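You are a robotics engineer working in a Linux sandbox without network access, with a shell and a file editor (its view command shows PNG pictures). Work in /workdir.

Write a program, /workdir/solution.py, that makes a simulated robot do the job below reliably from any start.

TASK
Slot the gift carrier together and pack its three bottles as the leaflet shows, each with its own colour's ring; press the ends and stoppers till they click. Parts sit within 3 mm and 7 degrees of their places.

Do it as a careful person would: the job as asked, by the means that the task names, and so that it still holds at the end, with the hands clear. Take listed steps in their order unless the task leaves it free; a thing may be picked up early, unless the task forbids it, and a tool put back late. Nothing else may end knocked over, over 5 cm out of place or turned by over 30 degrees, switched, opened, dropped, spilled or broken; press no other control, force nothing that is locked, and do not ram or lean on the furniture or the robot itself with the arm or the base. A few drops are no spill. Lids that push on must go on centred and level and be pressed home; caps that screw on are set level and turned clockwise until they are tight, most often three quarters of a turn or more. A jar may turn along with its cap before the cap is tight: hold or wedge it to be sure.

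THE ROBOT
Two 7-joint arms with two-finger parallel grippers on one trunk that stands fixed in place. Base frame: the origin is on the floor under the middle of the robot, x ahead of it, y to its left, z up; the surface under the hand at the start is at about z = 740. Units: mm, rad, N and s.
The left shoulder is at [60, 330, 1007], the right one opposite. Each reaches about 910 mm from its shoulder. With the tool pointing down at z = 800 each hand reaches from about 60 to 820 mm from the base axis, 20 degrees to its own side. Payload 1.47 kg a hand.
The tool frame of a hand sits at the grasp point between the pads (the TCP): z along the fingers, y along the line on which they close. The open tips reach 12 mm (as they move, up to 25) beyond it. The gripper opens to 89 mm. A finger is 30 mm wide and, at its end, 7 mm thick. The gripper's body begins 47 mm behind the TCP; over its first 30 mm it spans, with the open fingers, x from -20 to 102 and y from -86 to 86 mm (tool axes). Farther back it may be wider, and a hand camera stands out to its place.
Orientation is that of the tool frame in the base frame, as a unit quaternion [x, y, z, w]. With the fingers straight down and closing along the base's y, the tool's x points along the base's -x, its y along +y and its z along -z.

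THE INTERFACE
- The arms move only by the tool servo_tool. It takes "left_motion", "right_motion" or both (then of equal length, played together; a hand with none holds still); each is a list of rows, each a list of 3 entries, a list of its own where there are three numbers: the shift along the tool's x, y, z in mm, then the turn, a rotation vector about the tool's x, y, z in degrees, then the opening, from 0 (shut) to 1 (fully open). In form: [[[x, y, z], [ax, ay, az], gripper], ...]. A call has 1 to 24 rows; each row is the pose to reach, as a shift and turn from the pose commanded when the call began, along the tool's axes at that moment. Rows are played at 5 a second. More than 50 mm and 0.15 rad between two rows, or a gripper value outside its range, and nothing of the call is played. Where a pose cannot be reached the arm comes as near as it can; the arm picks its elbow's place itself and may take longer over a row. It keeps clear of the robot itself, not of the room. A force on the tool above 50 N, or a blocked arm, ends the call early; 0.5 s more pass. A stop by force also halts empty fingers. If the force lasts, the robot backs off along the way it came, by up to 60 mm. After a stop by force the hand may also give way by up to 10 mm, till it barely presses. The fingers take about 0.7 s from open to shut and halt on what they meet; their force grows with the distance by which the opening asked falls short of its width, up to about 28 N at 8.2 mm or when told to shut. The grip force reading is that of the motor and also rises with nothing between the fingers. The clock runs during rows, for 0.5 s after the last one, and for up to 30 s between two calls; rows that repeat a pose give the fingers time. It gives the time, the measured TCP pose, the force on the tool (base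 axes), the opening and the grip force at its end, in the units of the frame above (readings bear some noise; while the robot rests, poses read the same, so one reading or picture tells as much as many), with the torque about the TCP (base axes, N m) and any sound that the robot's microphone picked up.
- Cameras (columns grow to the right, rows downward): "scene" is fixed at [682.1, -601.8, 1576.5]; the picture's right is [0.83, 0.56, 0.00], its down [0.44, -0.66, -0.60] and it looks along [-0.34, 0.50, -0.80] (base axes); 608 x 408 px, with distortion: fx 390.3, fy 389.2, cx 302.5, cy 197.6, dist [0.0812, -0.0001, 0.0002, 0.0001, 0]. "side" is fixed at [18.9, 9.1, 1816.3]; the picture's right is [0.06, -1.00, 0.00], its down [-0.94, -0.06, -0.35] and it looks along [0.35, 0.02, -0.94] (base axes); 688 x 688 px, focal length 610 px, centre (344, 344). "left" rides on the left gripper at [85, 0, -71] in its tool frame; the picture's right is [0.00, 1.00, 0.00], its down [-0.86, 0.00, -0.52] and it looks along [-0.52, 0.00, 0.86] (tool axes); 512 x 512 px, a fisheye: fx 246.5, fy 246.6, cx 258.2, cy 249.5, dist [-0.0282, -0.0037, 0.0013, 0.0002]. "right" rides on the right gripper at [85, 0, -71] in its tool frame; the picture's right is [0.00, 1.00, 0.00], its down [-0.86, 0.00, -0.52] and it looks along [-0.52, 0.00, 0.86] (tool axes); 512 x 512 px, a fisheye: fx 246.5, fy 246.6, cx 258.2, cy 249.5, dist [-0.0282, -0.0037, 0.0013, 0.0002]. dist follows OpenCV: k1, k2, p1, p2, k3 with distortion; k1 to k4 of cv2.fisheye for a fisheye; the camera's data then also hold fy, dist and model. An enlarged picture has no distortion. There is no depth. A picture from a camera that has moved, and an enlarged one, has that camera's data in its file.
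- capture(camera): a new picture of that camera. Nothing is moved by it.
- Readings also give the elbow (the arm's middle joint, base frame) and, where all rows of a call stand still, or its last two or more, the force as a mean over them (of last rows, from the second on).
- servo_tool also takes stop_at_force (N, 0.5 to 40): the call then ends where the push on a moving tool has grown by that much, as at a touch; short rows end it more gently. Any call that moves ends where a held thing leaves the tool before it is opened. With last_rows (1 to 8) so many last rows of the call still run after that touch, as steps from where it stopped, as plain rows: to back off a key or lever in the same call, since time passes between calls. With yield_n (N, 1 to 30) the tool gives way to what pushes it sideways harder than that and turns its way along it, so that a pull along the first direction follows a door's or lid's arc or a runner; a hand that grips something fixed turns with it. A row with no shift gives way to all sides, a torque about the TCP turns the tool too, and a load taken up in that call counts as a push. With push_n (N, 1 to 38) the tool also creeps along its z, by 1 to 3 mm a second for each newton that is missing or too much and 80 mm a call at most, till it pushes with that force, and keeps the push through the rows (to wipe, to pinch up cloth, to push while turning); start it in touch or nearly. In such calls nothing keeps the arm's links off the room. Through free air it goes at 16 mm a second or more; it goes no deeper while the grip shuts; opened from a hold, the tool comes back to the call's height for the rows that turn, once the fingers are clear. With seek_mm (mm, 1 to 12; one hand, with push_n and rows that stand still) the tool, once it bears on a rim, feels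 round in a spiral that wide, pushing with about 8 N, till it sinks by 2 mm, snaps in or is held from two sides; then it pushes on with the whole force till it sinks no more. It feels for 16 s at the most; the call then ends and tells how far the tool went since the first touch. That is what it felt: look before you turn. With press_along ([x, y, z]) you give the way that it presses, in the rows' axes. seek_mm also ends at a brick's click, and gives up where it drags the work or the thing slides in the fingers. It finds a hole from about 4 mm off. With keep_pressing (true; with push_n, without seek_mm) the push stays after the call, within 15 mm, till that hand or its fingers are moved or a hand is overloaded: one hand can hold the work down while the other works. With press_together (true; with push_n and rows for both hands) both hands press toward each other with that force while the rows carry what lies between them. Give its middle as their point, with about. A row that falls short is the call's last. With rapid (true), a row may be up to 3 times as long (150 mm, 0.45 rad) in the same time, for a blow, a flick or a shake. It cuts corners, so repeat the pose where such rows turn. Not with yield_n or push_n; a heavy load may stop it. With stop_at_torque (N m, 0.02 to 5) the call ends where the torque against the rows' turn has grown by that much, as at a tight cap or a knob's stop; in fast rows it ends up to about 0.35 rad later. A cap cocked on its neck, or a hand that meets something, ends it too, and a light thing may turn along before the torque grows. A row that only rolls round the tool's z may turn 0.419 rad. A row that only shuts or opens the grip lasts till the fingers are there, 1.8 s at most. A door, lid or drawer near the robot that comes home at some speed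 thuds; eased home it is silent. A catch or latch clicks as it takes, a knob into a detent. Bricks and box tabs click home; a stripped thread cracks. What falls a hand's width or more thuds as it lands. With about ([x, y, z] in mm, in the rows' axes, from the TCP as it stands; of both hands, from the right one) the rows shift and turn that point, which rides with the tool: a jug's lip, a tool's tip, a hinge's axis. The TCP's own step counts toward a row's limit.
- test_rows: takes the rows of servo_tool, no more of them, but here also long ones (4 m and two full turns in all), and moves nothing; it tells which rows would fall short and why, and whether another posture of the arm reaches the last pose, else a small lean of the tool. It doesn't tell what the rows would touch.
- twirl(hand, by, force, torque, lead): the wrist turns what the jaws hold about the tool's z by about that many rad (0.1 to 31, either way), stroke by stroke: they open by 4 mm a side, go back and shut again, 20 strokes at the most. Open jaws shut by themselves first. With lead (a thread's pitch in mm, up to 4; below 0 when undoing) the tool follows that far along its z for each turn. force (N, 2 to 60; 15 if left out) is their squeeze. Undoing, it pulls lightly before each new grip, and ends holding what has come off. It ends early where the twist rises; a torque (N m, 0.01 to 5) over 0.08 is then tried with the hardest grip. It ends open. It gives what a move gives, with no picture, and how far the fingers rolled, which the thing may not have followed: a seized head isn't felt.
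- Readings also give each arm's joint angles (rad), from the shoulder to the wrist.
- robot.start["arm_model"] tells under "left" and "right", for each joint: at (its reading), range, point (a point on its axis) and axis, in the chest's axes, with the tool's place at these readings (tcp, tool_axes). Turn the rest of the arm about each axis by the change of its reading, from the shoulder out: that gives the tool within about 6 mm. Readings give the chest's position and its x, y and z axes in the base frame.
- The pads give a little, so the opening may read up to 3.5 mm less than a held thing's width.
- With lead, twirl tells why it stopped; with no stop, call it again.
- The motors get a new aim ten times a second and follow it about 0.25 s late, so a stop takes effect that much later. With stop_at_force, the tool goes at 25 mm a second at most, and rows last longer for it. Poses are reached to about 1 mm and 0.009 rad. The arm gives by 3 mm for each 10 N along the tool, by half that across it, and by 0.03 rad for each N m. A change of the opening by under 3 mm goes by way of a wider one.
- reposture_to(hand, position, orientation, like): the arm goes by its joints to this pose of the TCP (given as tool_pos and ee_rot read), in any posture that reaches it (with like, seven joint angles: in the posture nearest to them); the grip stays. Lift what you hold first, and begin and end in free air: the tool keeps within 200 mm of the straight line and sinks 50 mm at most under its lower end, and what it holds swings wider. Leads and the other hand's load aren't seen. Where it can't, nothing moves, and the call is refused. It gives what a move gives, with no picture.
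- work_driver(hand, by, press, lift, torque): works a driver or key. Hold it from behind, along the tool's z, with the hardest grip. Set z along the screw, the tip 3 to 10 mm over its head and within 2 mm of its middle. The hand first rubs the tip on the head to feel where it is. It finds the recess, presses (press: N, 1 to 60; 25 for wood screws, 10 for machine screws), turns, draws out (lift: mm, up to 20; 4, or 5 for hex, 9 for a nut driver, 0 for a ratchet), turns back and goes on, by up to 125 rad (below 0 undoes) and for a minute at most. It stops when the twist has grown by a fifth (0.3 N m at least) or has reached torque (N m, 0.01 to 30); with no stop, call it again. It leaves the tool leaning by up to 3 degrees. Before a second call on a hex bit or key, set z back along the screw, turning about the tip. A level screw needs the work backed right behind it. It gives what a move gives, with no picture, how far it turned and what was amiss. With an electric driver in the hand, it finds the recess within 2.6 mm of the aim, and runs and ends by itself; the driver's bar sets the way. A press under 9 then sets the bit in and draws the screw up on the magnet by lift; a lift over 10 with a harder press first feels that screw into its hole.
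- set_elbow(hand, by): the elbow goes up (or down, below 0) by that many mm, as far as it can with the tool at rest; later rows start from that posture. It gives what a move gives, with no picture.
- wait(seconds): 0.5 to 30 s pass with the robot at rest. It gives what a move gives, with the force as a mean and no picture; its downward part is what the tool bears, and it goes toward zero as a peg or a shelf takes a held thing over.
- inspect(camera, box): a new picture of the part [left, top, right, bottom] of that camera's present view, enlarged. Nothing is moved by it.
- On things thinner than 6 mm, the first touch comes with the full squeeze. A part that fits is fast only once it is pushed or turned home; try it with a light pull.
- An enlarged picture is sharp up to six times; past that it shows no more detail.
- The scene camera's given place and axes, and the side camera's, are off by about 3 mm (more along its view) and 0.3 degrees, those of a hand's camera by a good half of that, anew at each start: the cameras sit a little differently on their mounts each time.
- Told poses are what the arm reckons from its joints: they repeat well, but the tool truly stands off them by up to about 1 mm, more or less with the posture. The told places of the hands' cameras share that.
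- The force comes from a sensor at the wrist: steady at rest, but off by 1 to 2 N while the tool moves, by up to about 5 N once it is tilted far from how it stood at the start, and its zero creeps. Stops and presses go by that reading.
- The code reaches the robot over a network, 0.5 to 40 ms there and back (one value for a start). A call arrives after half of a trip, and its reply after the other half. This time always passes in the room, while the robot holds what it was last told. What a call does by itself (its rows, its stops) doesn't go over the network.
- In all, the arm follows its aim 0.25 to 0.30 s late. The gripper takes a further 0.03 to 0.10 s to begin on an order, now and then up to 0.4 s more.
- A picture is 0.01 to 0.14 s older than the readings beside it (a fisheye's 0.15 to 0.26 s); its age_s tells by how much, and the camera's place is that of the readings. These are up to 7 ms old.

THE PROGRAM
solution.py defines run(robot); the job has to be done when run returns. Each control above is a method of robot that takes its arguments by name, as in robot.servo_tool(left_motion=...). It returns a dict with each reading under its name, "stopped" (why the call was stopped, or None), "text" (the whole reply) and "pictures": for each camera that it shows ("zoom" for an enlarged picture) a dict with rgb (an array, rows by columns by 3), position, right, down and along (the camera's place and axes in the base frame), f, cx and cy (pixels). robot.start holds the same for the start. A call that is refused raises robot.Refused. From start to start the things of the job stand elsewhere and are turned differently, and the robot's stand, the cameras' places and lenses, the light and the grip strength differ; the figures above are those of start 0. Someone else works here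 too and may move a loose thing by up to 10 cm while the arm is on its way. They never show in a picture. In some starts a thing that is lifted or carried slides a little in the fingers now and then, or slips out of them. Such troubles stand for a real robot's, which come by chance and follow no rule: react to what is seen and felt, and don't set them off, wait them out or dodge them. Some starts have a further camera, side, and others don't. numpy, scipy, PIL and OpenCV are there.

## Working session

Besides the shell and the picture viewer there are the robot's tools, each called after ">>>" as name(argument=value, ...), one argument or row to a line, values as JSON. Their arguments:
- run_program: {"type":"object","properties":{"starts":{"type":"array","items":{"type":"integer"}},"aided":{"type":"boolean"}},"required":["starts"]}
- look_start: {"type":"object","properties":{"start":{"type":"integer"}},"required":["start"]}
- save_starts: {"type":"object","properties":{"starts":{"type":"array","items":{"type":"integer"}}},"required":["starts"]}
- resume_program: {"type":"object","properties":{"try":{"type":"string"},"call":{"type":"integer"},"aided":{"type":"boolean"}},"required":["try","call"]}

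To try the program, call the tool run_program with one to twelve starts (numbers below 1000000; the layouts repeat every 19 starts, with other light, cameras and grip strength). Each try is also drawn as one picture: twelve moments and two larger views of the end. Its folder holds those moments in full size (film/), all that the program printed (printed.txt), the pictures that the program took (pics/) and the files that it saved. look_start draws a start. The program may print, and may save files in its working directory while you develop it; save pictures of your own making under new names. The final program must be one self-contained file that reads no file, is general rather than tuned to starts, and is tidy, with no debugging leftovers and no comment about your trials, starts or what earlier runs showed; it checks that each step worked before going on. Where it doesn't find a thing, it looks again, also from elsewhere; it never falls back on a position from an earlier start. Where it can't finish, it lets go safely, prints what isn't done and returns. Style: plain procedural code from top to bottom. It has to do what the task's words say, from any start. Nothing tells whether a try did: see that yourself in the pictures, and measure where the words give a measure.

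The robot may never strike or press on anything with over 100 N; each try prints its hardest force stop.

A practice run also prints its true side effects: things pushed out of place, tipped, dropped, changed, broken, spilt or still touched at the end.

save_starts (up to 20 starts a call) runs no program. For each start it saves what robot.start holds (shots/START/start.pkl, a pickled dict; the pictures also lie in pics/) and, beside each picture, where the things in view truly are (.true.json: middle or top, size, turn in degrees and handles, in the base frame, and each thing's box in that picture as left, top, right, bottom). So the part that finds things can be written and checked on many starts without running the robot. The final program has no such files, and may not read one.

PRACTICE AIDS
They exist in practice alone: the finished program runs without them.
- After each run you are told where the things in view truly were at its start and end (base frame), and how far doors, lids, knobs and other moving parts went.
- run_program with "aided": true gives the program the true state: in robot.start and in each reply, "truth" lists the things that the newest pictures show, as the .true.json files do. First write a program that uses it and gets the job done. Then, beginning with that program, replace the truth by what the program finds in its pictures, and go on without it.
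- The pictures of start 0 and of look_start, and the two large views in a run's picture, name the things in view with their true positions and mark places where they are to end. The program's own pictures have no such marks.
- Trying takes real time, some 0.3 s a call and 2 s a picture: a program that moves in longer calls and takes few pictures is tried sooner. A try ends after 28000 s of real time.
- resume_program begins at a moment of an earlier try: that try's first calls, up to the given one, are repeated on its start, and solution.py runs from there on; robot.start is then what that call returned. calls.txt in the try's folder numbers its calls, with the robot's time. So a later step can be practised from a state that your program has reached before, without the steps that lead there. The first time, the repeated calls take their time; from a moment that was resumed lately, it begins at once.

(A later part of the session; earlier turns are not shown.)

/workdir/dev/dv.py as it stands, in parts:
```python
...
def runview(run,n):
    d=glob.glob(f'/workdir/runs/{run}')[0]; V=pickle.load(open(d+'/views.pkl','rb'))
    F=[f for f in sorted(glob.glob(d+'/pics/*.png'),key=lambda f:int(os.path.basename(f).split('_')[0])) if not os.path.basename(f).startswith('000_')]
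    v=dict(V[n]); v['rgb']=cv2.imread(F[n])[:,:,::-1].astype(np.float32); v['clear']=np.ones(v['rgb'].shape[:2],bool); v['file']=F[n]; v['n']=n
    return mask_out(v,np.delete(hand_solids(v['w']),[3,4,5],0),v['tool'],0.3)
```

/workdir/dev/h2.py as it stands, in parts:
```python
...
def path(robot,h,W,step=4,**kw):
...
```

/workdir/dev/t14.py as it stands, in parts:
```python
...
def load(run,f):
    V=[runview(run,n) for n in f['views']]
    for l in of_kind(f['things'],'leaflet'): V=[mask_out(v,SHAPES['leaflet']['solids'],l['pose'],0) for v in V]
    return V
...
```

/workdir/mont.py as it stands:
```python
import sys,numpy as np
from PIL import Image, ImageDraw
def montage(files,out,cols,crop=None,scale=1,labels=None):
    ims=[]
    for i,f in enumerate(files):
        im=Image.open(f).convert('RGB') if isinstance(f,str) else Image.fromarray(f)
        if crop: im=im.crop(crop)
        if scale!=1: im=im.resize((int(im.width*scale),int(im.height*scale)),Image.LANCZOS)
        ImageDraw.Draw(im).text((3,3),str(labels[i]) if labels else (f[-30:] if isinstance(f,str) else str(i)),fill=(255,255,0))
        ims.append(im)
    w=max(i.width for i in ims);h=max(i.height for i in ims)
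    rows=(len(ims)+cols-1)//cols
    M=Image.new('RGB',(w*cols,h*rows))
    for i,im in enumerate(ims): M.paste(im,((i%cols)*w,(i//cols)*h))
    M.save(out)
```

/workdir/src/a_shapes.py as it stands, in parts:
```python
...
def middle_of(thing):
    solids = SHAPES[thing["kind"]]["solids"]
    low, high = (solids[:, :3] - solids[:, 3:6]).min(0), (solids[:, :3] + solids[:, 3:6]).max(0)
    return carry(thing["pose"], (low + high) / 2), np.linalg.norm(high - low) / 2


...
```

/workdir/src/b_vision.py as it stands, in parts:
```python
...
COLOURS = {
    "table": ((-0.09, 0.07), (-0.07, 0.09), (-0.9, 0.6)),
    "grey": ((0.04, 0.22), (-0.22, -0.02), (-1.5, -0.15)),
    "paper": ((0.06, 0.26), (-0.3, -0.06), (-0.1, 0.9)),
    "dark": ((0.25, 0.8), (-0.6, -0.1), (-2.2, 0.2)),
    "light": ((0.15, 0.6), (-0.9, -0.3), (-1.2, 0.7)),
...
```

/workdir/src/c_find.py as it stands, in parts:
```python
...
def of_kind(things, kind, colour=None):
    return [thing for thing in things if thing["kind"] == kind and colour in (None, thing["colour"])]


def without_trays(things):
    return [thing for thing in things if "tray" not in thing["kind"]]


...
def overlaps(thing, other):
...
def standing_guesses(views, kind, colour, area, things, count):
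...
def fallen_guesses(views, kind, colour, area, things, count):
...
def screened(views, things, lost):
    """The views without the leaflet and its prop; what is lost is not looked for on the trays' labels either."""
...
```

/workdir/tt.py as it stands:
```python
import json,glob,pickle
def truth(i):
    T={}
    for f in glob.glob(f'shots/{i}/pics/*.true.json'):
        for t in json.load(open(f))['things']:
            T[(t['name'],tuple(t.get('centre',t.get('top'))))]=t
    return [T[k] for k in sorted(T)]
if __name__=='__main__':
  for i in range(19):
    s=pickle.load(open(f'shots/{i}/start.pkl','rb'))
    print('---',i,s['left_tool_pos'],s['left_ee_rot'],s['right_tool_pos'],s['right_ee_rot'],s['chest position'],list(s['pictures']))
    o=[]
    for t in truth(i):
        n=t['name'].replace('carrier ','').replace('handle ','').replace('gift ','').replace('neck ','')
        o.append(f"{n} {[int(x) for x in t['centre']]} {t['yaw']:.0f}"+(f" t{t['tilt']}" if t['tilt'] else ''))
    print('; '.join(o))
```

```bash
cd /workdir && cat src/c_find.py; sed -n 196,254p src/e_move.py
```

```text
# ---------------------------------------------------------------- finding the things

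KIT = [("end", "light", 79, 100, 0), ("end", "light", 79, 52, 0), ("divider", "dark", 79, 4, 0),
       ("divider", "dark", 79, -42, 0), ("side", "light", -76, 0, 90), ("side", "light", -121, 0, 90)]
WANTED = ([("floor", "dark", 1)] + [("bottle", colour, 1) for colour in BOTTLE_ORDER]
          + [("ring", colour, 1) for colour in BOTTLE_ORDER]
          + [("stopper", "dark", 3), ("peg", "green", 2), ("end", "light", 2), ("side", "light", 2),
             ("divider", "dark", 2), ("bar", "dark", 1)])
ROUND = ("bottle", "ring", "stopper", "peg")
ASKEW = np.array([0.6, 0.6, 1.3, 0.8, 0.8, 0.6])
LEAST_SCORE = {"floor": 2.3, "bottle": 1.85, "ring": 2.0, "stopper": 2.35, "peg": 2.0, "end": 2.1, "side": 2.3,
               "divider": 2.4, "bar": 2.3}


def of_kind(things, kind, colour=None):
    return [thing for thing in things if thing["kind"] == kind and colour in (None, thing["colour"])]


def without_trays(things):
    return [thing for thing in things if "tray" not in thing["kind"]]


def table_extent(views):
    """Near, far, right and left edge of the table top."""
    area, gap = (0, 1300, -1000, 1000), 5.0
    share = cv2.blur(plane_maps(views, area, TABLE, "table", gap)[0][0], (3, 3)) > 0.3
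    _, labels, stats, _ = cv2.connectedComponentsWithStats(share.astype(np.uint8))
    share = np.isin(labels, 1 + np.flatnonzero(stats[1:, 4] > 0.15 * stats[1:, 4].max()))
    xs, ys = np.flatnonzero(share.sum(1) > 30), np.flatnonzero(share.sum(0) > 30)
    return np.array([area[0] + gap * xs[0], area[0] + gap * xs[-1], area[2] + gap * ys[0], area[2] + gap * ys[-1]])


def ground_under(things, point):
    for tray_ in of_kind(things, "parts tray") + of_kind(things, "bottle tray"):
        if (np.abs(carry(inverse(tray_["pose"]), point)[:2]) < [146, 127]).all():
            return TRAY_FLOOR
    return TABLE


def stand_on_ground(thing, things):
    thing["pose"] = standing(*thing["pose"][:2, 3], ground_under(things, thing["pose"][:3, 3]), yaw_of(thing["pose"]))


def settle(thing, things, slack=0.0):
    """Lifts a thing out of the ground; lays a fallen one flat on it if it nearly is."""
    ground = ground_under(things, middle_of(thing)[0])
    if fallen(thing):
        frame = thing["pose"] @ inverse(LIES[thing["kind"]])
        flat = standing(*frame[:2, 3], ground, yaw_of(frame)) @ LIES[thing["kind"]]
        if np.abs(carry(flat - thing["pose"], SHAPES[thing["kind"]]["edges"][:, :3])[:, 2]).max() < 2.5:
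            thing["pose"] = flat
    lowest = carry(thing["pose"], SHAPES[thing["kind"]]["edges"][:, :3])[:, 2].min()
    thing["pose"] = shift(z=max(0.0, ground - slack - lowest)) @ thing["pose"]


def find_leaflet(views, area):
    for score, pose in search(views, "leaflet", "paper", area, [TABLE], np.arange(-40, 41, 2), 1):
        leaflet = new_thing("leaflet", "paper", pose @ shift(-20) @ LEAFLET_LEAN)
        if score + measure([leaflet], views, [], (6, 6, 2, 0.5, 1, 2)) > 1.1:
            return [leaflet]
    return []


def find_trays(views, area, things):
    """Both trays, and the plates that stand in the holders of one of them."""
    places = search(views, "parts tray", "grey", area, [TABLE], np.arange(-30, 31, 2), 12)
    trials = []
    for score, pose in places:
        group = [new_thing("parts tray", "grey", pose)]
        group += [new_thing(kind, colour, pose @ standing(x, y, 6, yaw)) for kind, colour, x, y, yaw in KIT]
        if score > 0.55 and all(np.abs(pose - trial[1][0]["pose"])[:2, 3].max() > 12 for trial in trials):
            trials.append((measure(group, views, things + group, (8, 8, 0.5, 0.1, 0.1, 2)), group))
    found = []
    if trials and max(trial[0] for trial in trials) > 0.3:
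        group = max(trials, key=lambda trial: trial[0])[1]
        found = group[:1] + [plate_ for plate_ in group[1:]
                             if measure([plate_], views, things + group, (1, 1, 0.5, 0.2, 0.2, 0.5)) > 0.3]
    for score, pose in places:
        if score > 0.6 and all(np.abs(pose - tray_["pose"])[:2, 3].max() > 230 for tray_ in found[:1]):
            found.append(new_thing("bottle tray", "grey", pose))
            measure(found[-1:], views, things + found, (5, 3, 0.5, 0.1, 0.1, 1))
            break
    return found


def overlaps(thing, other):
    points = carry(thing["pose"], SHAPES[thing["kind"]]["edges"][:, :3])
    points = carry(inverse(other["pose"]), points + 0.3 * (middle_of(thing)[0] - points))
    solids = SHAPES[other["kind"]]["solids"]
    offsets = np.abs(points[:, None] - solids[:, :3])
    offsets[..., 0] = np.where(solids[:, 6] > 0, np.hypot(offsets[..., 0], offsets[..., 1]), offsets[..., 0])
    return (offsets < solids[:, 3:6]).all(2).any(1).mean() > 0.25


def plainness(thing, views, things, spread, frame=None):
    return 2 * measure([thing], views, things, spread, frame) + colour_share(thing, views, things)


def standing_guesses(views, kind, colour, area, things, count):
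    yaws = [0] if kind in ROUND else np.arange(0, 180, {"floor": 3, "end": 6, "divider": 5}.get(kind, 2))
    bases = {"bar": [TABLE + 2, TABLE + 14], "floor": [TABLE]}.get(kind, [TABLE + 3])
    for score, pose in search(views, kind, colour, area, bases, yaws, count + (2 if kind in ROUND else 6)):
        thing = new_thing(kind, colour, pose)
        if kind == "bar":
            spread = (3, 3, 5, 1, 1.5, 1.5)
        else:
            stand_on_ground(thing, things)
            spread = (3, 3, 1.5, 0.1, 0.1, 0.1 if kind in ROUND else 2)
        yield score + plainness(thing, views, things, spread), thing


def fallen_guesses(views, kind, colour, area, things, count):
    yaws = np.arange(0, 180, 10 if kind in ROUND else 3)
    spread = (3, 3, 4, 4, 0.1, 8) if kind in ROUND else (3, 3, 5, 1, 1.5, 1.5)
    for score, pose in search(views, "fallen " + kind, colour, area, [TABLE + 2, TABLE + 14], yaws, count + 5):
        for frame in (pose, pose @ turn(z=180)):
            thing = new_thing(kind, colour, frame @ LIES[kind])
            yield score + plainness(thing, views, things, spread, frame) - 0.35 * (kind in ROUND), thing


def tumbled_fit(views, kind, colour, things, pose):
    """Measures such a thing from the pose; a fallen one comes back with its y axis up."""
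    thing = new_thing(kind, colour, pose)
    for size in (5.0, 4.0, 2.0):
        met = measure([thing], views, things, size * ASKEW, shift(*middle_of(thing)[0]))
    share = colour_share(thing, views, things)
    if fallen(thing):
        spin = -np.degrees(np.arctan2(*thing["pose"][2, :2]))
        thing["pose"] = thing["pose"] @ turn(z=spin if kind in ROUND else 180 * round(spin / 180))
    glare = 0.3 * (kind == "divider" and fallen(thing) and met > 0.55 > share)
    return 2 * met + share + glare + 0.5, thing


def tumbled_guesses(views, kind, colour, area, things):
    shape, centre, rng = SHAPES[kind], middle_of(new_thing(kind, colour, np.eye(4)))[0], np.random.default_rng(0)
    cloud = surface_points(shape["solids"] - [0, 0, 0, 2, 2, 2, 0], 8.0)
    cloud = (shape["patches"] * [0.85, 0.85, 1] if kind in ROUND else cloud) - centre
    starts = []
    for pose in search_any_way(views, cloud, colour, area, without_trays(things)):
        if len(starts) < 8 and all(np.abs((pose - other)[:3, 2:] * [40, 1]).sum() > 10 for other in starts):
            starts.append(pose)
    fits = [tumbled_fit(views, kind, colour, things, pose @ shift(*-centre)) for pose in starts]
    for hop in range(18):
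        pose = max(fits, key=lambda fit: fit[0])[1]["pose"] @ shift(*centre)
        if hop % 7 == 4:
            pose = pose @ turn(x=90 if kind == "bar" else 180)
        else:
            pose = shift(z=rng.normal() * 9) @ pose @ turn(*rng.normal(size=3) * 4)
        fits.append(tumbled_fit(views, kind, colour, things, pose @ shift(*-centre)))
    score, thing = max(fits, key=lambda fit: fit[0])
    if kind == "bar" and thing["pose"][2, 2] < -0.7:
        thing["pose"] = thing["pose"] @ shift(z=12) @ turn(x=180)
    yield score, thing


def find_kind(views, kind, colour, area, things, count, lost, leeway):
    """Up to that many things of the kind that are not yet among the things, the plainest first."""
    trials, found = list(standing_guesses(views, kind, colour, area, things, count)), []
    if kind == "bar" or lost and kind in ("stopper", "peg"):
        trials += fallen_guesses(views, kind, colour, area, things, count)
    if lost and kind in ("end", "side", "divider", "bar", "bottle"):
        trials += tumbled_guesses(views, kind, colour, area, things)
    if lost and kind == "ring":
        trials += [(score - 0.7, {**ring, "colour": colour, "face down": True})
                   for score, ring in standing_guesses(views, kind, "light", area, things, count)]
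    least = LEAST_SCORE[kind] - leeway + 0.8 * (kind == "bar" and len(views) < 3)
    for score, thing in sorted(trials, key=lambda trial: -trial[0]):
        settle(thing, things)
        if score > least and not any(overlaps(thing, other) for other in without_trays(things) + found):
            found.append(thing)
    log('  find', colour, kind, [f'{s:.2f}{"F" * int(fallen(t))}' for s, t in sorted(trials, key=lambda t: -t[0])[:count + 3]], [at(t) for t in found[:count]])  #dev
    return found[:count]


def missing_from(things):
    return [(kind, colour, count - len(of_kind(things, kind, colour))) for kind, colour, count in WANTED
            if len(of_kind(things, kind, colour)) < count]


def screened(views, things, lost):
    """The views without the leaflet and its prop; what is lost is not looked for on the trays' labels either."""
    for thing in things:
        if thing["kind"] == "leaflet":
            views = [mask_out(view, [box(0, 297, -210, 210, -1 - 200 * lost, 2)], thing["pose"], 0) for view in views]
        elif "tray" in thing["kind"] and lost:
            views = [mask_out(view, [box(143, 148, -129, 129, 14, 47)], thing["pose"], 0) for view in views]
    return views


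def find_things(views, table, things, only=None, lost=False, leeway=0.0):
    """Adds to the things what they lack and the views show; lost ones may lie any way."""
    area = table + [4, -80, 10, -10]
    if not of_kind(things, "leaflet"):
        things += find_leaflet(views, area)
    views = screened(views, things, lost)
    if not only and not of_kind(things, "parts tray") + of_kind(things, "bottle tray"):
        things += find_trays(views, area, things)
    for kind, colour, count in missing_from(things):
        if only in (None, kind):
            things += find_kind(views, kind, colour, area, things, count, lost, leeway)
    return views


def search_table(cell, views, only=None, lost=False):
    """Finds what is missing in the views, and looks from further places while anything still is."""
    near, _, right, left = cell["table"]
    for depth, heading, columns, leeway in ((None, 0, 0, 0), (280, 0, 4, 0), (130, 35, 5, 0), (420, -35, 5, 0.3)):
        for y in np.linspace(left - 270, right + 190, columns):
            views += look_down_at(cell, near + depth, y, heading)
        views[:] = [dict(view, pose=view["tool"] @ cell["mount"][view["hand"]]) for view in views]
        if views:
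            find_things(views, cell["table"], cell["things"], only, lost or columns > 0, leeway)
        if not [lack for lack in missing_from(cell["things"]) if only in (None, lack[0])]:
            return True
    return False


def survey(cell):
    """Learns where the table and the things are, and how the cameras sit."""
    wide = []
    for hand in HANDS:
        move(cell, hand, at_height(cell["aim"][hand], max(cell["aim"][hand][2, 3], 1060)))
    for hand in HANDS:
        fly(cell, hand, tool_over((400, OUTWARD[hand] * 215, 1105), 0, 31))
        wide.append(view_of(cell, hand, call(cell, "capture", camera=hand)["pictures"][hand]))
        cell["lens"][hand] = wide[-1]
        wide[-1]["table"] = cell["tint"][hand] = table_colour(wide[-1:])
    near, _, right, left = cell["table"] = table_extent(wide)
    log('table', cell["table"], cell["tint"])  #dev
    views = []
    columns = np.linspace(left - 290, right + 210, 4)
    for column, depth in ((0, 120), (0, 380), (1, 380), (1, 120), (3, 120), (3, 380), (2, 380), (2, 120)):
        views += look_down_at(cell, near + depth, columns[column])
    for hand in HANDS:
        own = [view for view in views + wide if view["hand"] == hand]
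        cell["tint"][hand] = table_colour(own)
        for view in own:
            view["table"] = cell["tint"][hand]
    find_things(views, cell["table"], cell["things"])
    if not missing_from(cell["things"]) or search_table(cell, views, "floor"):
        tall = [lack for lack in missing_from(cell["things"]) if lack[0] in ("end", "bottle")]
        cell["unseen"] = 965.0 if tall else 800.0
        for hand in HANDS[::-1]:
            views += true_camera(cell, hand, of_kind(cell["things"], "floor")[0])
    cell["things"], cell["unseen"] = of_kind(cell["things"], "leaflet"), 965.0
    complete = search_table(cell, views)
    cell["unseen"] = TABLE
    log('world', [(t["kind"], at(t)) for t in cell["things"] if t["kind"] not in ROUND])  #dev
    return complete


def new_cell(robot):
    cell = {"robot": robot, "reply": dict(robot.start), "things": [], "unseen": 1000.0, "clicked": False, "trued": [],
            "lens": {}, "tint": {}, "mount": dict.fromkeys(HANDS, MOUNT), "held": dict.fromkeys(HANDS),
            "opening": dict.fromkeys(HANDS, 0.0), "parked": dict.fromkeys(HANDS, False),
            "steps": carrier_steps(), "tried": [], "pushed to": [], "rearranged": True, "clearings": 0}
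    cell["aim"] = {hand: tool_pose(cell, hand) for hand in HANDS}
    cell["table"] = np.array([200.0, 890.0, -750.0, max(530.0, cell["aim"]["left"][1, 3] + 125)])
    return cell
```

```bash
cd /workdir && cat dev/dv.py dev/t14.py dev/hooks.py; ls runs/043_start156 | head -30
```

```text
"""offline helpers"""
import sys,json,glob,re,ast,pickle,time,copy,os
os.environ['OPENBLAS_NUM_THREADS']='1'
sys.path.insert(0,'/workdir'); sys.path.insert(0,'/workdir/dev')
def log(*a): pass
def shot(*a): pass
for f in sorted(glob.glob('/workdir/src/*.py')): exec(compile(open(f).read(),f,'exec'))
np.set_printoptions(suppress=True,precision=2,linewidth=200); cv2.setNumThreads(1)
from mont import montage
from tt import truth
MOUNT0=np.eye(4); MOUNT0[:3,:3]=Rotation.from_matrix(np.array([[0,1,0],[-.8556,0,-.5176],[-.5176,0,.8556]]).T).as_matrix(); MOUNT0[:3,3]=85,0,-71.2
def loadv(f,hand=None,w=89):
    c=json.load(open(f.replace('.png','.json'))); rgb=cv2.imread(f)[:,:,::-1].astype(np.float32)
    P=np.eye(4); P[:3,:3]=Rotation.from_matrix(np.array([c['right'],c['down'],c['along']]).T).as_matrix(); P[:3,3]=c['position']
    v=dict(rgb=rgb,pose=P,focal=np.array([c['f'],c.get('fy',c['f'])]),centre=np.array([c['cx'],c['cy']]),dist=c.get('dist',[0]*4),model=c.get('model','pinhole'),covers=[],hand=hand,file=f,clear=np.ones(rgb.shape[:2],bool))
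    if hand: v['tool']=P@inverse(MOUNT0); v=mask_out(v,np.delete(hand_solids(w),[4,5],0),v['tool'],2)
    return v
HT={'floor':16,'end':214,'side':50,'divider':52,'bar':12,'bottle':150,'ring':12,'stopper':26,'peg':34}
def tthings(L):
    out=[]
    for t in L:
        n=t['name'].split(); k=n[-1]
        if k not in HT: continue
        col=n[0] if k in('bottle','ring') else {'end':'light','side':'light','peg':'green'}.get(k,'dark')
        T=standing(*t['centre'],t['yaw']+(90 if k in('end','divider') else 0))@turn(x=90 if t['tilt']==90 else 0)@shift(z=-HT[k]/2)
        out.append(new_thing(k,col,T))
    return out
def rdir(st): return glob.glob(f'/workdir/runs/00[78]_start{st}')[0]
def survey(st,zoom=True):
    d=rdir(st)+'/pics/'
    if zoom: F=sorted(glob.glob(d+'*zoom.png'))[:8]
    else: F=[f for f in sorted(glob.glob(d+'*left.png')+glob.glob(d+'*right.png')) if '000_' not in f][:8]
    V=[loadv(f,'left' if i<4 else 'right') for i,f in enumerate(F)]
    for h in (V[:4],V[4:]):
        r=table_colour(h)
        for v in h: v['table']=r
    return V
def overlay(v,things,others=None,s=2):
    im=cv2.resize((v['rgb']*np.where(v['clear'],1,.6)[...,None]).astype(np.uint8),None,fx=s,fy=s,interpolation=cv2.INTER_CUBIC)
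    for t in things:
        r=edge_samples(t,v,others if others is not None else things)
        for u,k in zip(project(v,r[:,:3]),r[:,6:9].any(1)):
            cv2.circle(im,tuple(np.round(((u+.5)*s-.5)*8).astype(int).tolist()),5,(255,0,255) if k else (0,255,255),-1,cv2.LINE_AA,3)
    return im
def calviews(st,hand):
    L=[l for l in open(rdir(st)+'/log.txt') if l.startswith(hand+' pos')][:4]
    F=sorted(glob.glob(rdir(st)+'/pics/*zoom.png'))[8:]; F=F[:4] if hand=='left' else F[6:10]
    V=[]
    for l,f in zip(L,F):
        p,q=[ast.literal_eval(x) for x in re.findall(r'\[[^\]]*\]',l)[:2]]
        v=loadv(f,hand); T=shift(*p); T[:3,:3]=Rotation.from_quat(q).as_matrix(); v['told']=v['pose']; v['tool']=T; v['pose']=T@MOUNT0; V.append(v)
    return V
def runview(run,n):
    d=glob.glob(f'/workdir/runs/{run}')[0]; V=pickle.load(open(d+'/views.pkl','rb'))
    F=[f for f in sorted(glob.glob(d+'/pics/*.png'),key=lambda f:int(os.path.basename(f).split('_')[0])) if not os.path.basename(f).startswith('000_')]
    v=dict(V[n]); v['rgb']=cv2.imread(F[n])[:,:,::-1].astype(np.float32); v['clear']=np.ones(v['rgb'].shape[:2],bool); v['file']=F[n]; v['n']=n
    return mask_out(v,np.delete(hand_solids(v['w']),[3,4,5],0),v['tool'],0.3)
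import sys; sys.path.insert(0,'/workdir/dev')
from dv import *
import dv
def cases():
    for run in sorted(glob.glob('runs/02[7-9]_start*')+glob.glob('runs/03*_start*')):
        if os.path.exists(run+'/finds.pkl'):
            for i,f in enumerate(pickle.load(open(run+'/finds.pkl','rb'))): yield os.path.basename(run),i,f
def load(run,f):
    V=[runview(run,n) for n in f['views']]
    for l in of_kind(f['things'],'leaflet'): V=[mask_out(v,SHAPES['leaflet']['solids'],l['pose'],0) for v in V]
    return V
if __name__=='__main__':
    for run,i,f in cases(): print(run,i,f['kind'],f['count'],f['views'],[(np.round(u['centre']).tolist(),u['yaw'],u['tilt']) for u in f['truth']])
import time, pickle
np.set_printoptions(suppress=True, precision=2, linewidth=250)
LOG = open('log.txt', 'w'); VIEWS = []; T0 = time.time(); NCALL = [0]
def log(*a): print(*a, file=LOG, flush=True)
def at(t):
    p = t['pose']; lean = np.degrees(np.arccos(min(1, p[2, 2])))
    return f"({p[0,3]:.1f},{p[1,3]:.1f},{p[2,3]:.1f}" + ('' if t['kind'] in ROUND else f",{yaw_of(p):.1f}") + (f",L{lean:.1f})" if lean > .3 else ')')
def logcall(cell, h, rows, limits, lag):
    r = cell['reply']; x = [l[:110] for l in r['text'].split('\n') if l and not l.startswith(('left_', 'right_', 'chest', 'clock', 'left joints', 'right joints'))]
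    log(f"    . {r['clock']:.0f} {h[0]} n{len(rows)}", *[f'{k[-5:]}={v}' for k, v in limits.items()], np.array(r[h + '_tool_pos']), 'lag', lag.round(1), 'F', np.array(r[h + '_force']), 'w', r[h + '_grip_width'], 'g', r[h + '_grip_force'], *(['!'] + x if x else []))
def keepview(v, w):
    VIEWS.append(dict({k: v[k] for k in ('hand', 'tool', 'pose', 'focal', 'centre', 'dist', 'model', 'table')}, w=w)); v['n'] = len(VIEWS) - 1
    pickle.dump(VIEWS, open('views.pkl', 'wb'))
def shot(cell, v, tag=''):
    VIEWS[v['n']]['things'] = [dict(t) for t in cell['things']]; VIEWS[v['n']]['tag'] = tag; VIEWS[v['n']]['table'] = v['table']
    pickle.dump(VIEWS, open('views.pkl', 'wb'))
def told(cell, t):
    L = [u for u in cell['reply'].get('truth', []) if u['name'].endswith(t['kind'])]
    if not L: return ''
    m = middle_of(t)[0]; u = min(L, key=lambda u: np.linalg.norm(m - u['centre']))
    return 'err ' + str((m - u['centre']).round(1)) + (f" tilt {u['tilt']}" if u['tilt'] else '')
def devheld(cell, hand):
    t = cell['held'][hand]; look(cell, hand, outline_of(t)); e = told(cell, t)
    if e and abs(float(e.split('[')[1].split(']')[0].split()[2])) > 2.5: log('LIFTED', t['kind'], e, cell['reply'][hand + '_grip_force'])
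def brief(p):
    g = p['grip']; s = f"{p['hand']} tilt {np.degrees(np.arctan2(g[0,2], -g[2,2])):.0f} at {carry(g, (0,0,finger_reach(p['width']))).round(0)} turn {p['turn']} open {p['opening']} drop {p.get('drop')} cost {p['cost']:.1f}"
    return s + (f" HELPER {brief(p['helper'])} shown {p['helper']['shown'][:3,3].round(0)}" if 'helper' in p else '')
_find_kind = find_kind; _new_cell = new_cell; CELL = []; FINDS = []
def new_cell(robot):
    CELL.append(_new_cell(robot)); return CELL[0]
def find_kind(views, kind, colour, area, things, count, lost, leeway):
    r = _find_kind(views, kind, colour, area, things, count, lost, leeway)
    if lost:
        c = CELL[0]; T = [u for u in c['reply'].get('truth', []) if u['name'].endswith(kind) and (kind != 'bottle' or colour in u['name'])]
        log('FOUND', kind, [at(t) + told(c, t) for t in r], 'truth', [(np.round(u['centre']).tolist(), u['yaw'], u['tilt']) for u in T])
        FINDS.append(dict(views=[v['n'] for v in views], kind=kind, colour=colour, area=area, things=[dict(t) for t in things], count=count, truth=T, mount=dict(c['mount'])))
        pickle.dump(FINDS, open('finds.pkl', 'wb'))
    return r
calls.txt
film
film.png
finds.pkl
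log.txt
pics
printed.txt
solution.py
views.pkl
```

```bash
cd /workdir && cat > dev/t54.py <<'EOF'
"""regression of peg finding in the first survey under several green ranges"""
import os; os.environ['OMP_NUM_THREADS']='1'; os.environ['OPENBLAS_NUM_THREADS']='1'
import sys; sys.path.insert(0,'/workdir/dev')
from t14 import *
from multiprocessing import Pool
cv2.setNumThreads(1)
DEFS={'A':((-3.0,-0.15),(-3.0,-0.22),(-1.1,0.6)),'B':((-3.0,-0.25),(-3.0,-0.22),(-1.55,0.6)),'C':((-3.0,-0.33),(-3.0,-0.22),(-1.7,0.6))}
def job(a):
    r,i=a; out={}
    if i is None:
        VV=pickle.load(open(f'/workdir/runs/{r}/views.pkl','rb'))
        n=[k for k,v in enumerate(VV) if 'things' in v and len(of_kind(v['things'],'peg'))==2 and len(v['things'])>20]
        if not n: return None
        T=VV[n[0]]['things']; C=np.array([middle_of(t)[0] for t in of_kind(T,'peg')])
        things=[t for t in T if t['kind'] in('leaflet','parts tray','bottle tray','floor','bottle','ring','stopper','end','side','divider')]
        V=[runview(r,k) for k in range(2,10)]
        for v in V: v['table']=[u['table'] for u in VV[:n[0]+1] if u['hand']==v['hand'] and u['table'] is not None][-1]
        area=[200,830,-720,520]; V=dv.screened(V,things,False); lost=False; count=2
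    else:
        f=pickle.load(open(f'/workdir/runs/{r}/finds.pkl','rb'))[i]; things=f['things']; area=f['area']; count=f['count']; lost=True
        V=dv.screened([runview(r,n) for n in f['views']],things,True); C=np.array([u['centre'] for u in f['truth']])
    for name,d in DEFS.items():
        dv.COLOURS['green']=d
        tr=list(standing_guesses(V,'peg','green',area,things,count))
        if lost: tr+=list(fallen_guesses(V,'peg','green',area,things,count))
        known=[middle_of(t)[0] for t in things if t['kind']=='peg']
        free=[c for c in C if all(np.linalg.norm(c-m)>8 for m in known)]
        good=[max([s for s,t in tr if np.linalg.norm(middle_of(t)[0]-c)<8]+[0]) for c in free]
        bad=max([s for s,t in tr if np.linalg.norm(C-middle_of(t)[0],axis=1).min()>25 and not any(overlaps(t,o) for o in without_trays(things))]+[0])
        out[name]=(np.round(good,2).tolist(),round(float(bad),2))
    return a,out
if __name__=='__main__':
    A=[(os.path.basename(r),None) for r in sorted(glob.glob('runs/042_start*')+glob.glob('runs/038_start*'))]
    for run in sorted(glob.glob('runs/0[3-9]*_start*')):
        if os.path.exists(run+'/finds.pkl'):
            for i,f in enumerate(pickle.load(open(run+'/finds.pkl','rb'))):
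                if f['truth'] and len(f['views'])<=11 and f['kind']=='peg': A.append((os.path.basename(run),i))
    print(len(A),flush=True)
    with Pool(2) as p:
        for r in p.imap(job,A,1):
            if r: print(*r[0],*[f'{k} {v[0]} {v[1]} |' for k,v in r[1].items()],flush=True)
EOF
time timeout 570 python3 dev/t54.py
```

```text
74
038_start140 None A [2.97, 3.01] 0.98 | B [2.95, 2.99] 0.98 | C [2.72, 2.85] 0.98 |
038_start141 None A [2.77, 2.88] 0.98 | B [2.7, 2.97] 0.98 | C [2.5, 2.86] 0.98 |
038_start142 None A [3.1, 2.85] 1.09 | B [3.05, 2.79] 1.09 | C [2.8, 2.53] 1.09 |
038_start145 None A [2.91, 2.86] 0.99 | B [2.87, 2.61] 0.99 | C [2.74, 2.42] 0.99 |
038_start146 None A [3.33, 3.3] 1.28 | B [3.37, 3.28] 1.28 | C [3.25, 3.14] 1.28 |
038_start147 None A [2.81, 3.32] 1.02 | B [2.72, 2.99] 1.02 | C [2.61, 2.73] 1.02 |
038_start150 None A [3.02, 3.02] 1.09 | B [3.01, 2.96] 1.09 | C [2.84, 2.81] 1.09 |
038_start151 None A [3.2, 2.68] 1.08 | B [3.08, 2.64] 1.08 | C [2.9, 2.43] 1.08 |
038_start152 None A [3.37, 2.73] 1.03 | B [3.28, 2.54] 1.03 | C [3.11, 2.35] 1.03 |
038_start153 None A [3.59, 3.3] 0.99 | B [3.51, 3.22] 0.96 | C [3.25, 2.92] 0.96 |
038_start154 None A [3.56, 3.36] 1.08 | B [3.48, 3.22] 1.08 | C [3.29, 3.05] 1.08 |
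038_start155 None A [3.13, 0.0] 1.06 | B [3.01, 0.0] 1.06 | C [2.85, 0.0] 1.06 |
042_start156 None A [3.51, 3.53] 0.98 | B [3.44, 3.44] 0.98 | C [3.31, 3.3] 0.98 |
042_start157 None A [2.88, 3.02] 0.97 | B [2.85, 2.93] 0.97 | C [2.68, 2.84] 0.97 |
042_start158 None A [3.05, 3.28] 1.11 | B [2.95, 3.25] 1.11 | C [2.85, 3.11] 1.11 |
042_start159 None A [2.73, 2.71] 1.06 | B [2.69, 2.69] 1.06 | C [2.49, 2.6] 1.06 |
042_start160 None A [2.68, 3.32] 0.95 | B [2.52, 3.28] 0.95 | C [2.39, 2.92] 0.95 |
042_start161 None A [2.85, 2.59] 0.97 | B [2.77, 2.58] 0.97 | C [2.48, 2.4] 0.97 |
042_start162 None A [3.03, 3.01] 1.0 | B [2.9, 2.92] 1.0 | C [2.74, 2.85] 1.0 |
042_start163 None A [3.37, 3.27] 0.98 | B [3.34, 3.17] 0.98 | C [3.25, 2.84] 0.98 |
042_start164 None A [2.95, 2.9] 0.97 | B [2.95, 2.82] 0.97 | C [2.81, 2.56] 0.97 |
042_start165 None A [3.21, 2.91] 1.0 | B [3.24, 2.88] 0.96 | C [3.18, 2.71] 1.0 |
042_start169 None A [2.37, 2.43] 1.19 | B [2.35, 2.4] 1.19 | C [2.11, 2.27] 1.19 |
042_start170 None A [3.29, 2.85] 1.08 | B [3.24, 2.77] 1.08 | C [3.14, 2.58] 1.08 |
030_start46 1 A [0] 1.09 | B [0] 1.09 | C [0] 1.09 |
030_start46 2 A [0, 0] 1.24 | B [0, 0] 1.24 | C [0, 0] 1.24 |
030_start46 3 A [0, 0] 1.03 | B [0, 0] 1.03 | C [0, 0] 1.03 |
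030_start46 4 A [0, 0] 0.71 | B [0, 0] 0.71 | C [0, 0] 0.71 |
031_start110 0 A [3.31] 0.88 | B [3.28] 1.22 | C [3.07] 0.88 |
031_start110 1 A [3.35] 0.7 | B [3.31] 1.35 | C [3.04] 1.15 |
036_start48 0 A [3.11] 1.81 | B [3.09] 1.81 | C [2.9] 1.81 |
038_start145 0 A [3.25, 3.27] 1.12 | B [3.29, 3.24] 1.12 | C [3.24, 3.18] 1.12 |
040_start3 0 A [3.18] 1.18 | B [3.01] 0.73 | C [2.78] 0.73 |
042_start156 1 A [2.91] 1.28 | B [2.97] 1.28 | C [2.78] 1.28 |
042_start156 2 A [2.58] 1.16 | B [2.74] 1.0 | C [2.56] 1.0 |
042_start156 3 A [2.75] 1.14 | B [2.81] 1.12 | C [2.64] 1.12 |
042_start156 4 A [2.68] 1.24 | B [2.74] 1.24 | C [2.68] 1.24 |
042_start156 5 A [3.0] 1.1 | B [3.04] 0.97 | C [2.93] 0.97 |
042_start156 6 A [2.66] 1.11 | B [2.83] 0.97 | C [2.73] 0.97 |
042_start156 7 A [2.73] 1.11 | B [2.82] 0.98 | C [2.65] 0.98 |
042_start156 8 A [2.81] 1.09 | B [2.97] 1.09 | C [2.85] 1.09 |
043_start114 0 A [3.05] 1.3 | B [2.99] 1.3 | C [2.63] 1.3 |
043_start114 1 A [3.08] 1.05 | B [3.03] 1.05 | C [2.79] 1.05 |
043_start147 0 A [2.88] 1.23 | B [2.76] 0.71 | C [2.59] 0.71 |
043_start147 1 A [2.79] 1.22 | B [2.68] 1.22 | C [2.35] 1.22 |
043_start152 0 A [3.18] 1.26 | B [3.1] 1.21 | C [2.74] 1.21 |
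043_start152 1 A [3.13] 1.07 | B [3.11] 1.64 | C [2.87] 1.47 |
043_start156 0 A [1.24] 1.33 | B [1.92] 1.81 | C [1.53] 1.82 |
043_start156 1 A [1.16] 1.1 | B [1.83] 0.8 | C [1.53] 0.8 |
043_start156 2 A [1.08] 1.0 | B [1.75] 0.94 | C [1.5] 0.94 |
043_start156 4 A [0] 2.08 | B [1.36] 2.09 | C [0] 2.12 |
043_start156 5 A [0] 1.27 | B [1.8] 0.67 | C [1.63] 0.73 |
043_start156 6 A [0] 1.21 | B [1.66] 1.08 | C [1.5] 1.18 |
043_start156 7 A [1.04] 1.09 | B [1.68] 1.09 | C [1.56] 1.09 |
043_start156 9 A [0] 1.1 | B [1.56] 0.98 | C [0] 1.0 |
043_start156 10 A [1.09] 1.0 | B [1.75] 1.0 | C [1.61] 1.0 |
043_start158 0 A [3.31] 1.19 | B [3.19] 0.83 | C [2.84] 0.83 |
043_start158 1 A [0] 1.18 | B [0] 1.16 | C [0] 1.2 |
043_start158 2 A [0] 0.94 | B [0] 0.94 | C [0] 0.94 |
043_start158 3 A [0] 0.81 | B [0] 0.81 | C [0] 0.81 |
043_start159 0 A [3.38] 1.24 | B [3.34] 0.73 | C [2.86] 0.73 |
043_start159 1 A [3.67] 2.18 | B [3.66] 1.46 | C [3.56] 1.16 |
043_start161 7 A [2.91] 1.42 | B [2.86] 0.52 | C [2.57] 0.0 |
043_start161 8 A [3.09] 1.33 | B [3.0] 1.23 | C [2.82] 1.28 |
043_start161 9 A [3.12] 1.27 | B [3.06] 0.93 | C [2.79] 0.96 |
043_start161 10 A [3.08] 1.63 | B [3.05] 1.5 | C [2.74] 1.33 |
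043_start161 11 A [3.25] 1.31 | B [3.19] 0.76 | C [2.83] 0.86 |
043_start161 12 A [3.08] 1.31 | B [3.02] 1.0 | C [2.72] 1.05 |
043_start161 13 A [3.11] 1.27 | B [3.05] 1.27 | C [2.76] 1.27 |
043_start161 14 A [2.78] 1.1 | B [2.63] 1.1 | C [2.39] 1.1 |
043_start164 0 A [2.79] 1.07 | B [2.71] 1.07 | C [2.48] 1.07 |
043_start164 1 A [2.84] 1.07 | B [2.82] 1.07 | C [2.46] 1.07 |
043_start165 0 A [3.01] 1.4 | B [2.98] 1.4 | C [2.66] 1.4 |
043_start165 1 A [2.34] 1.15 | B [2.53] 1.15 | C [2.42] 1.15 |
real	3m9.233s
user	4m39.618s
sys	0m8.008s
```

```bash
cd /workdir && sed -i "s/^DEFS=.*/DEFS={'D':((-3.0,-0.15),(-3.0,-0.22),(-1.55,0.6)),'E':((-3.0,-0.19),(-3.0,-0.19),(-1.75,0.6))}/" dev/t54.py && time timeout 570 python3 dev/t54.py
```

```text
74
038_start140 None D [2.97, 3.01] 0.98 | E [3.01, 3.06] 0.98 |
038_start141 None D [2.77, 3.01] 0.98 | E [2.8, 3.0] 0.98 |
038_start142 None D [3.1, 2.85] 1.09 | E [3.16, 2.9] 1.09 |
038_start145 None D [2.95, 2.91] 0.99 | E [2.95, 2.86] 0.99 |
038_start146 None D [3.41, 3.33] 0.56 | E [3.4, 3.35] 0.49 |
038_start147 None D [2.8, 3.32] 1.02 | E [2.79, 3.32] 1.02 |
038_start150 None D [3.02, 3.02] 1.09 | E [3.04, 3.04] 1.09 |
038_start151 None D [3.2, 2.68] 1.08 | E [3.21, 2.73] 1.08 |
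038_start152 None D [3.37, 2.74] 1.03 | E [3.4, 2.77] 1.03 |
038_start153 None D [3.59, 3.3] 0.96 | E [3.59, 3.35] 0.96 |
038_start154 None D [3.56, 3.36] 1.08 | E [3.57, 3.34] 1.08 |
038_start155 None D [3.15, 0.0] 1.06 | E [3.15, 0.0] 1.06 |
042_start156 None D [3.53, 3.57] 0.98 | E [3.52, 3.53] 0.98 |
042_start157 None D [2.88, 3.01] 0.97 | E [2.91, 3.03] 0.97 |
042_start158 None D [3.05, 3.28] 1.11 | E [3.04, 3.35] 1.11 |
042_start159 None D [2.74, 2.71] 1.06 | E [2.77, 2.73] 1.06 |
042_start160 None D [2.69, 3.34] 0.95 | E [2.66, 3.35] 0.95 |
042_start161 None D [2.85, 2.6] 0.97 | E [2.89, 2.63] 0.97 |
042_start162 None D [3.04, 3.01] 1.0 | E [3.01, 2.97] 1.0 |
042_start163 None D [3.37, 3.3] 0.98 | E [3.4, 3.31] 0.98 |
042_start164 None D [3.01, 2.96] 0.97 | E [3.02, 2.94] 0.97 |
042_start165 None D [3.24, 2.94] 0.96 | E [3.24, 2.95] 0.96 |
042_start169 None D [2.37, 2.43] 1.19 | E [2.4, 2.47] 1.19 |
042_start170 None D [3.31, 2.86] 1.08 | E [3.32, 2.88] 1.08 |
030_start46 1 D [0] 1.09 | E [0] 1.09 |
030_start46 2 D [0, 0] 1.24 | E [0, 0] 1.24 |
030_start46 3 D [0, 0] 1.03 | E [0, 0] 1.03 |
030_start46 4 D [0, 0] 0.71 | E [0, 0] 0.71 |
031_start110 0 D [3.31] 0.88 | E [3.34] 1.18 |
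031_start110 1 D [3.35] 0.7 | E [3.37] 0.49 |
036_start48 0 D [3.14] 1.81 | E [3.17] 1.81 |
038_start145 0 D [3.26, 3.28] 1.12 | E [3.28, 3.28] 1.12 |
040_start3 0 D [3.18] 0.22 | E [3.18] 0.25 |
042_start156 1 D [3.08] 1.28 | E [3.04] 1.28 |
042_start156 2 D [2.85] 1.0 | E [2.83] 1.0 |
042_start156 3 D [2.96] 1.12 | E [2.92] 1.12 |
042_start156 4 D [2.9] 1.24 | E [2.87] 1.24 |
042_start156 5 D [3.1] 0.97 | E [3.15] 0.97 |
042_start156 6 D [2.85] 0.97 | E [2.86] 0.97 |
042_start156 7 D [2.91] 0.98 | E [2.87] 0.98 |
042_start156 8 D [3.04] 1.09 | E [3.02] 1.09 |
043_start114 0 D [3.05] 0.6 | E [3.1] 1.3 |
043_start114 1 D [3.09] 1.05 | E [3.12] 1.05 |
043_start147 0 D [2.88] 0.71 | E [2.91] 0.64 |
043_start147 1 D [2.8] 1.22 | E [2.85] 1.21 |
043_start152 0 D [3.18] 0.61 | E [3.22] 0.56 |
043_start152 1 D [3.13] 1.18 | E [3.19] 0.68 |
043_start156 0 D [2.34] 1.77 | E [2.28] 1.91 |
043_start156 1 D [2.24] 0.73 | E [2.19] 0.46 |
043_start156 2 D [2.03] 0.69 | E [2.1] 0.69 |
043_start156 4 D [2.19] 2.07 | E [1.67] 2.08 |
043_start156 5 D [2.05] 1.05 | E [2.18] 0.72 |
043_start156 6 D [1.9] 1.08 | E [1.97] 1.08 |
043_start156 7 D [1.87] 1.09 | E [1.99] 1.09 |
043_start156 9 D [2.07] 2.11 | E [1.99] 0.97 |
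043_start156 10 D [1.94] 1.0 | E [2.08] 1.0 |
043_start158 0 D [3.31] 0.83 | E [3.32] 0.83 |
043_start158 1 D [0] 1.18 | E [0] 1.18 |
043_start158 2 D [0] 0.76 | E [0] 0.94 |
043_start158 3 D [0] 0.81 | E [0] 0.81 |
043_start159 0 D [3.38] 0.58 | E [3.44] 0.73 |
043_start159 1 D [3.67] 2.16 | E [3.69] 1.8 |
043_start161 7 D [2.91] 0.53 | E [3.0] 0.08 |
043_start161 8 D [3.09] 1.33 | E [3.15] 1.19 |
043_start161 9 D [3.12] 0.89 | E [3.16] 0.91 |
043_start161 10 D [3.08] 1.63 | E [3.15] 1.63 |
043_start161 11 D [3.25] 0.74 | E [3.3] 0.74 |
043_start161 12 D [3.08] 0.76 | E [3.12] 0.77 |
043_start161 13 D [3.11] 0.88 | E [3.16] 0.88 |
043_start161 14 D [2.78] 1.1 | E [2.85] 0.83 |
043_start164 0 D [2.79] 1.07 | E [2.86] 1.07 |
043_start164 1 D [2.84] 1.07 | E [2.91] 1.07 |
043_start165 0 D [3.01] 1.4 | E [3.07] 1.4 |
043_start165 1 D [2.71] 0.75 | E [2.66] 1.32 |
real	1m59.305s
user	3m1.003s
sys	0m5.289s
```

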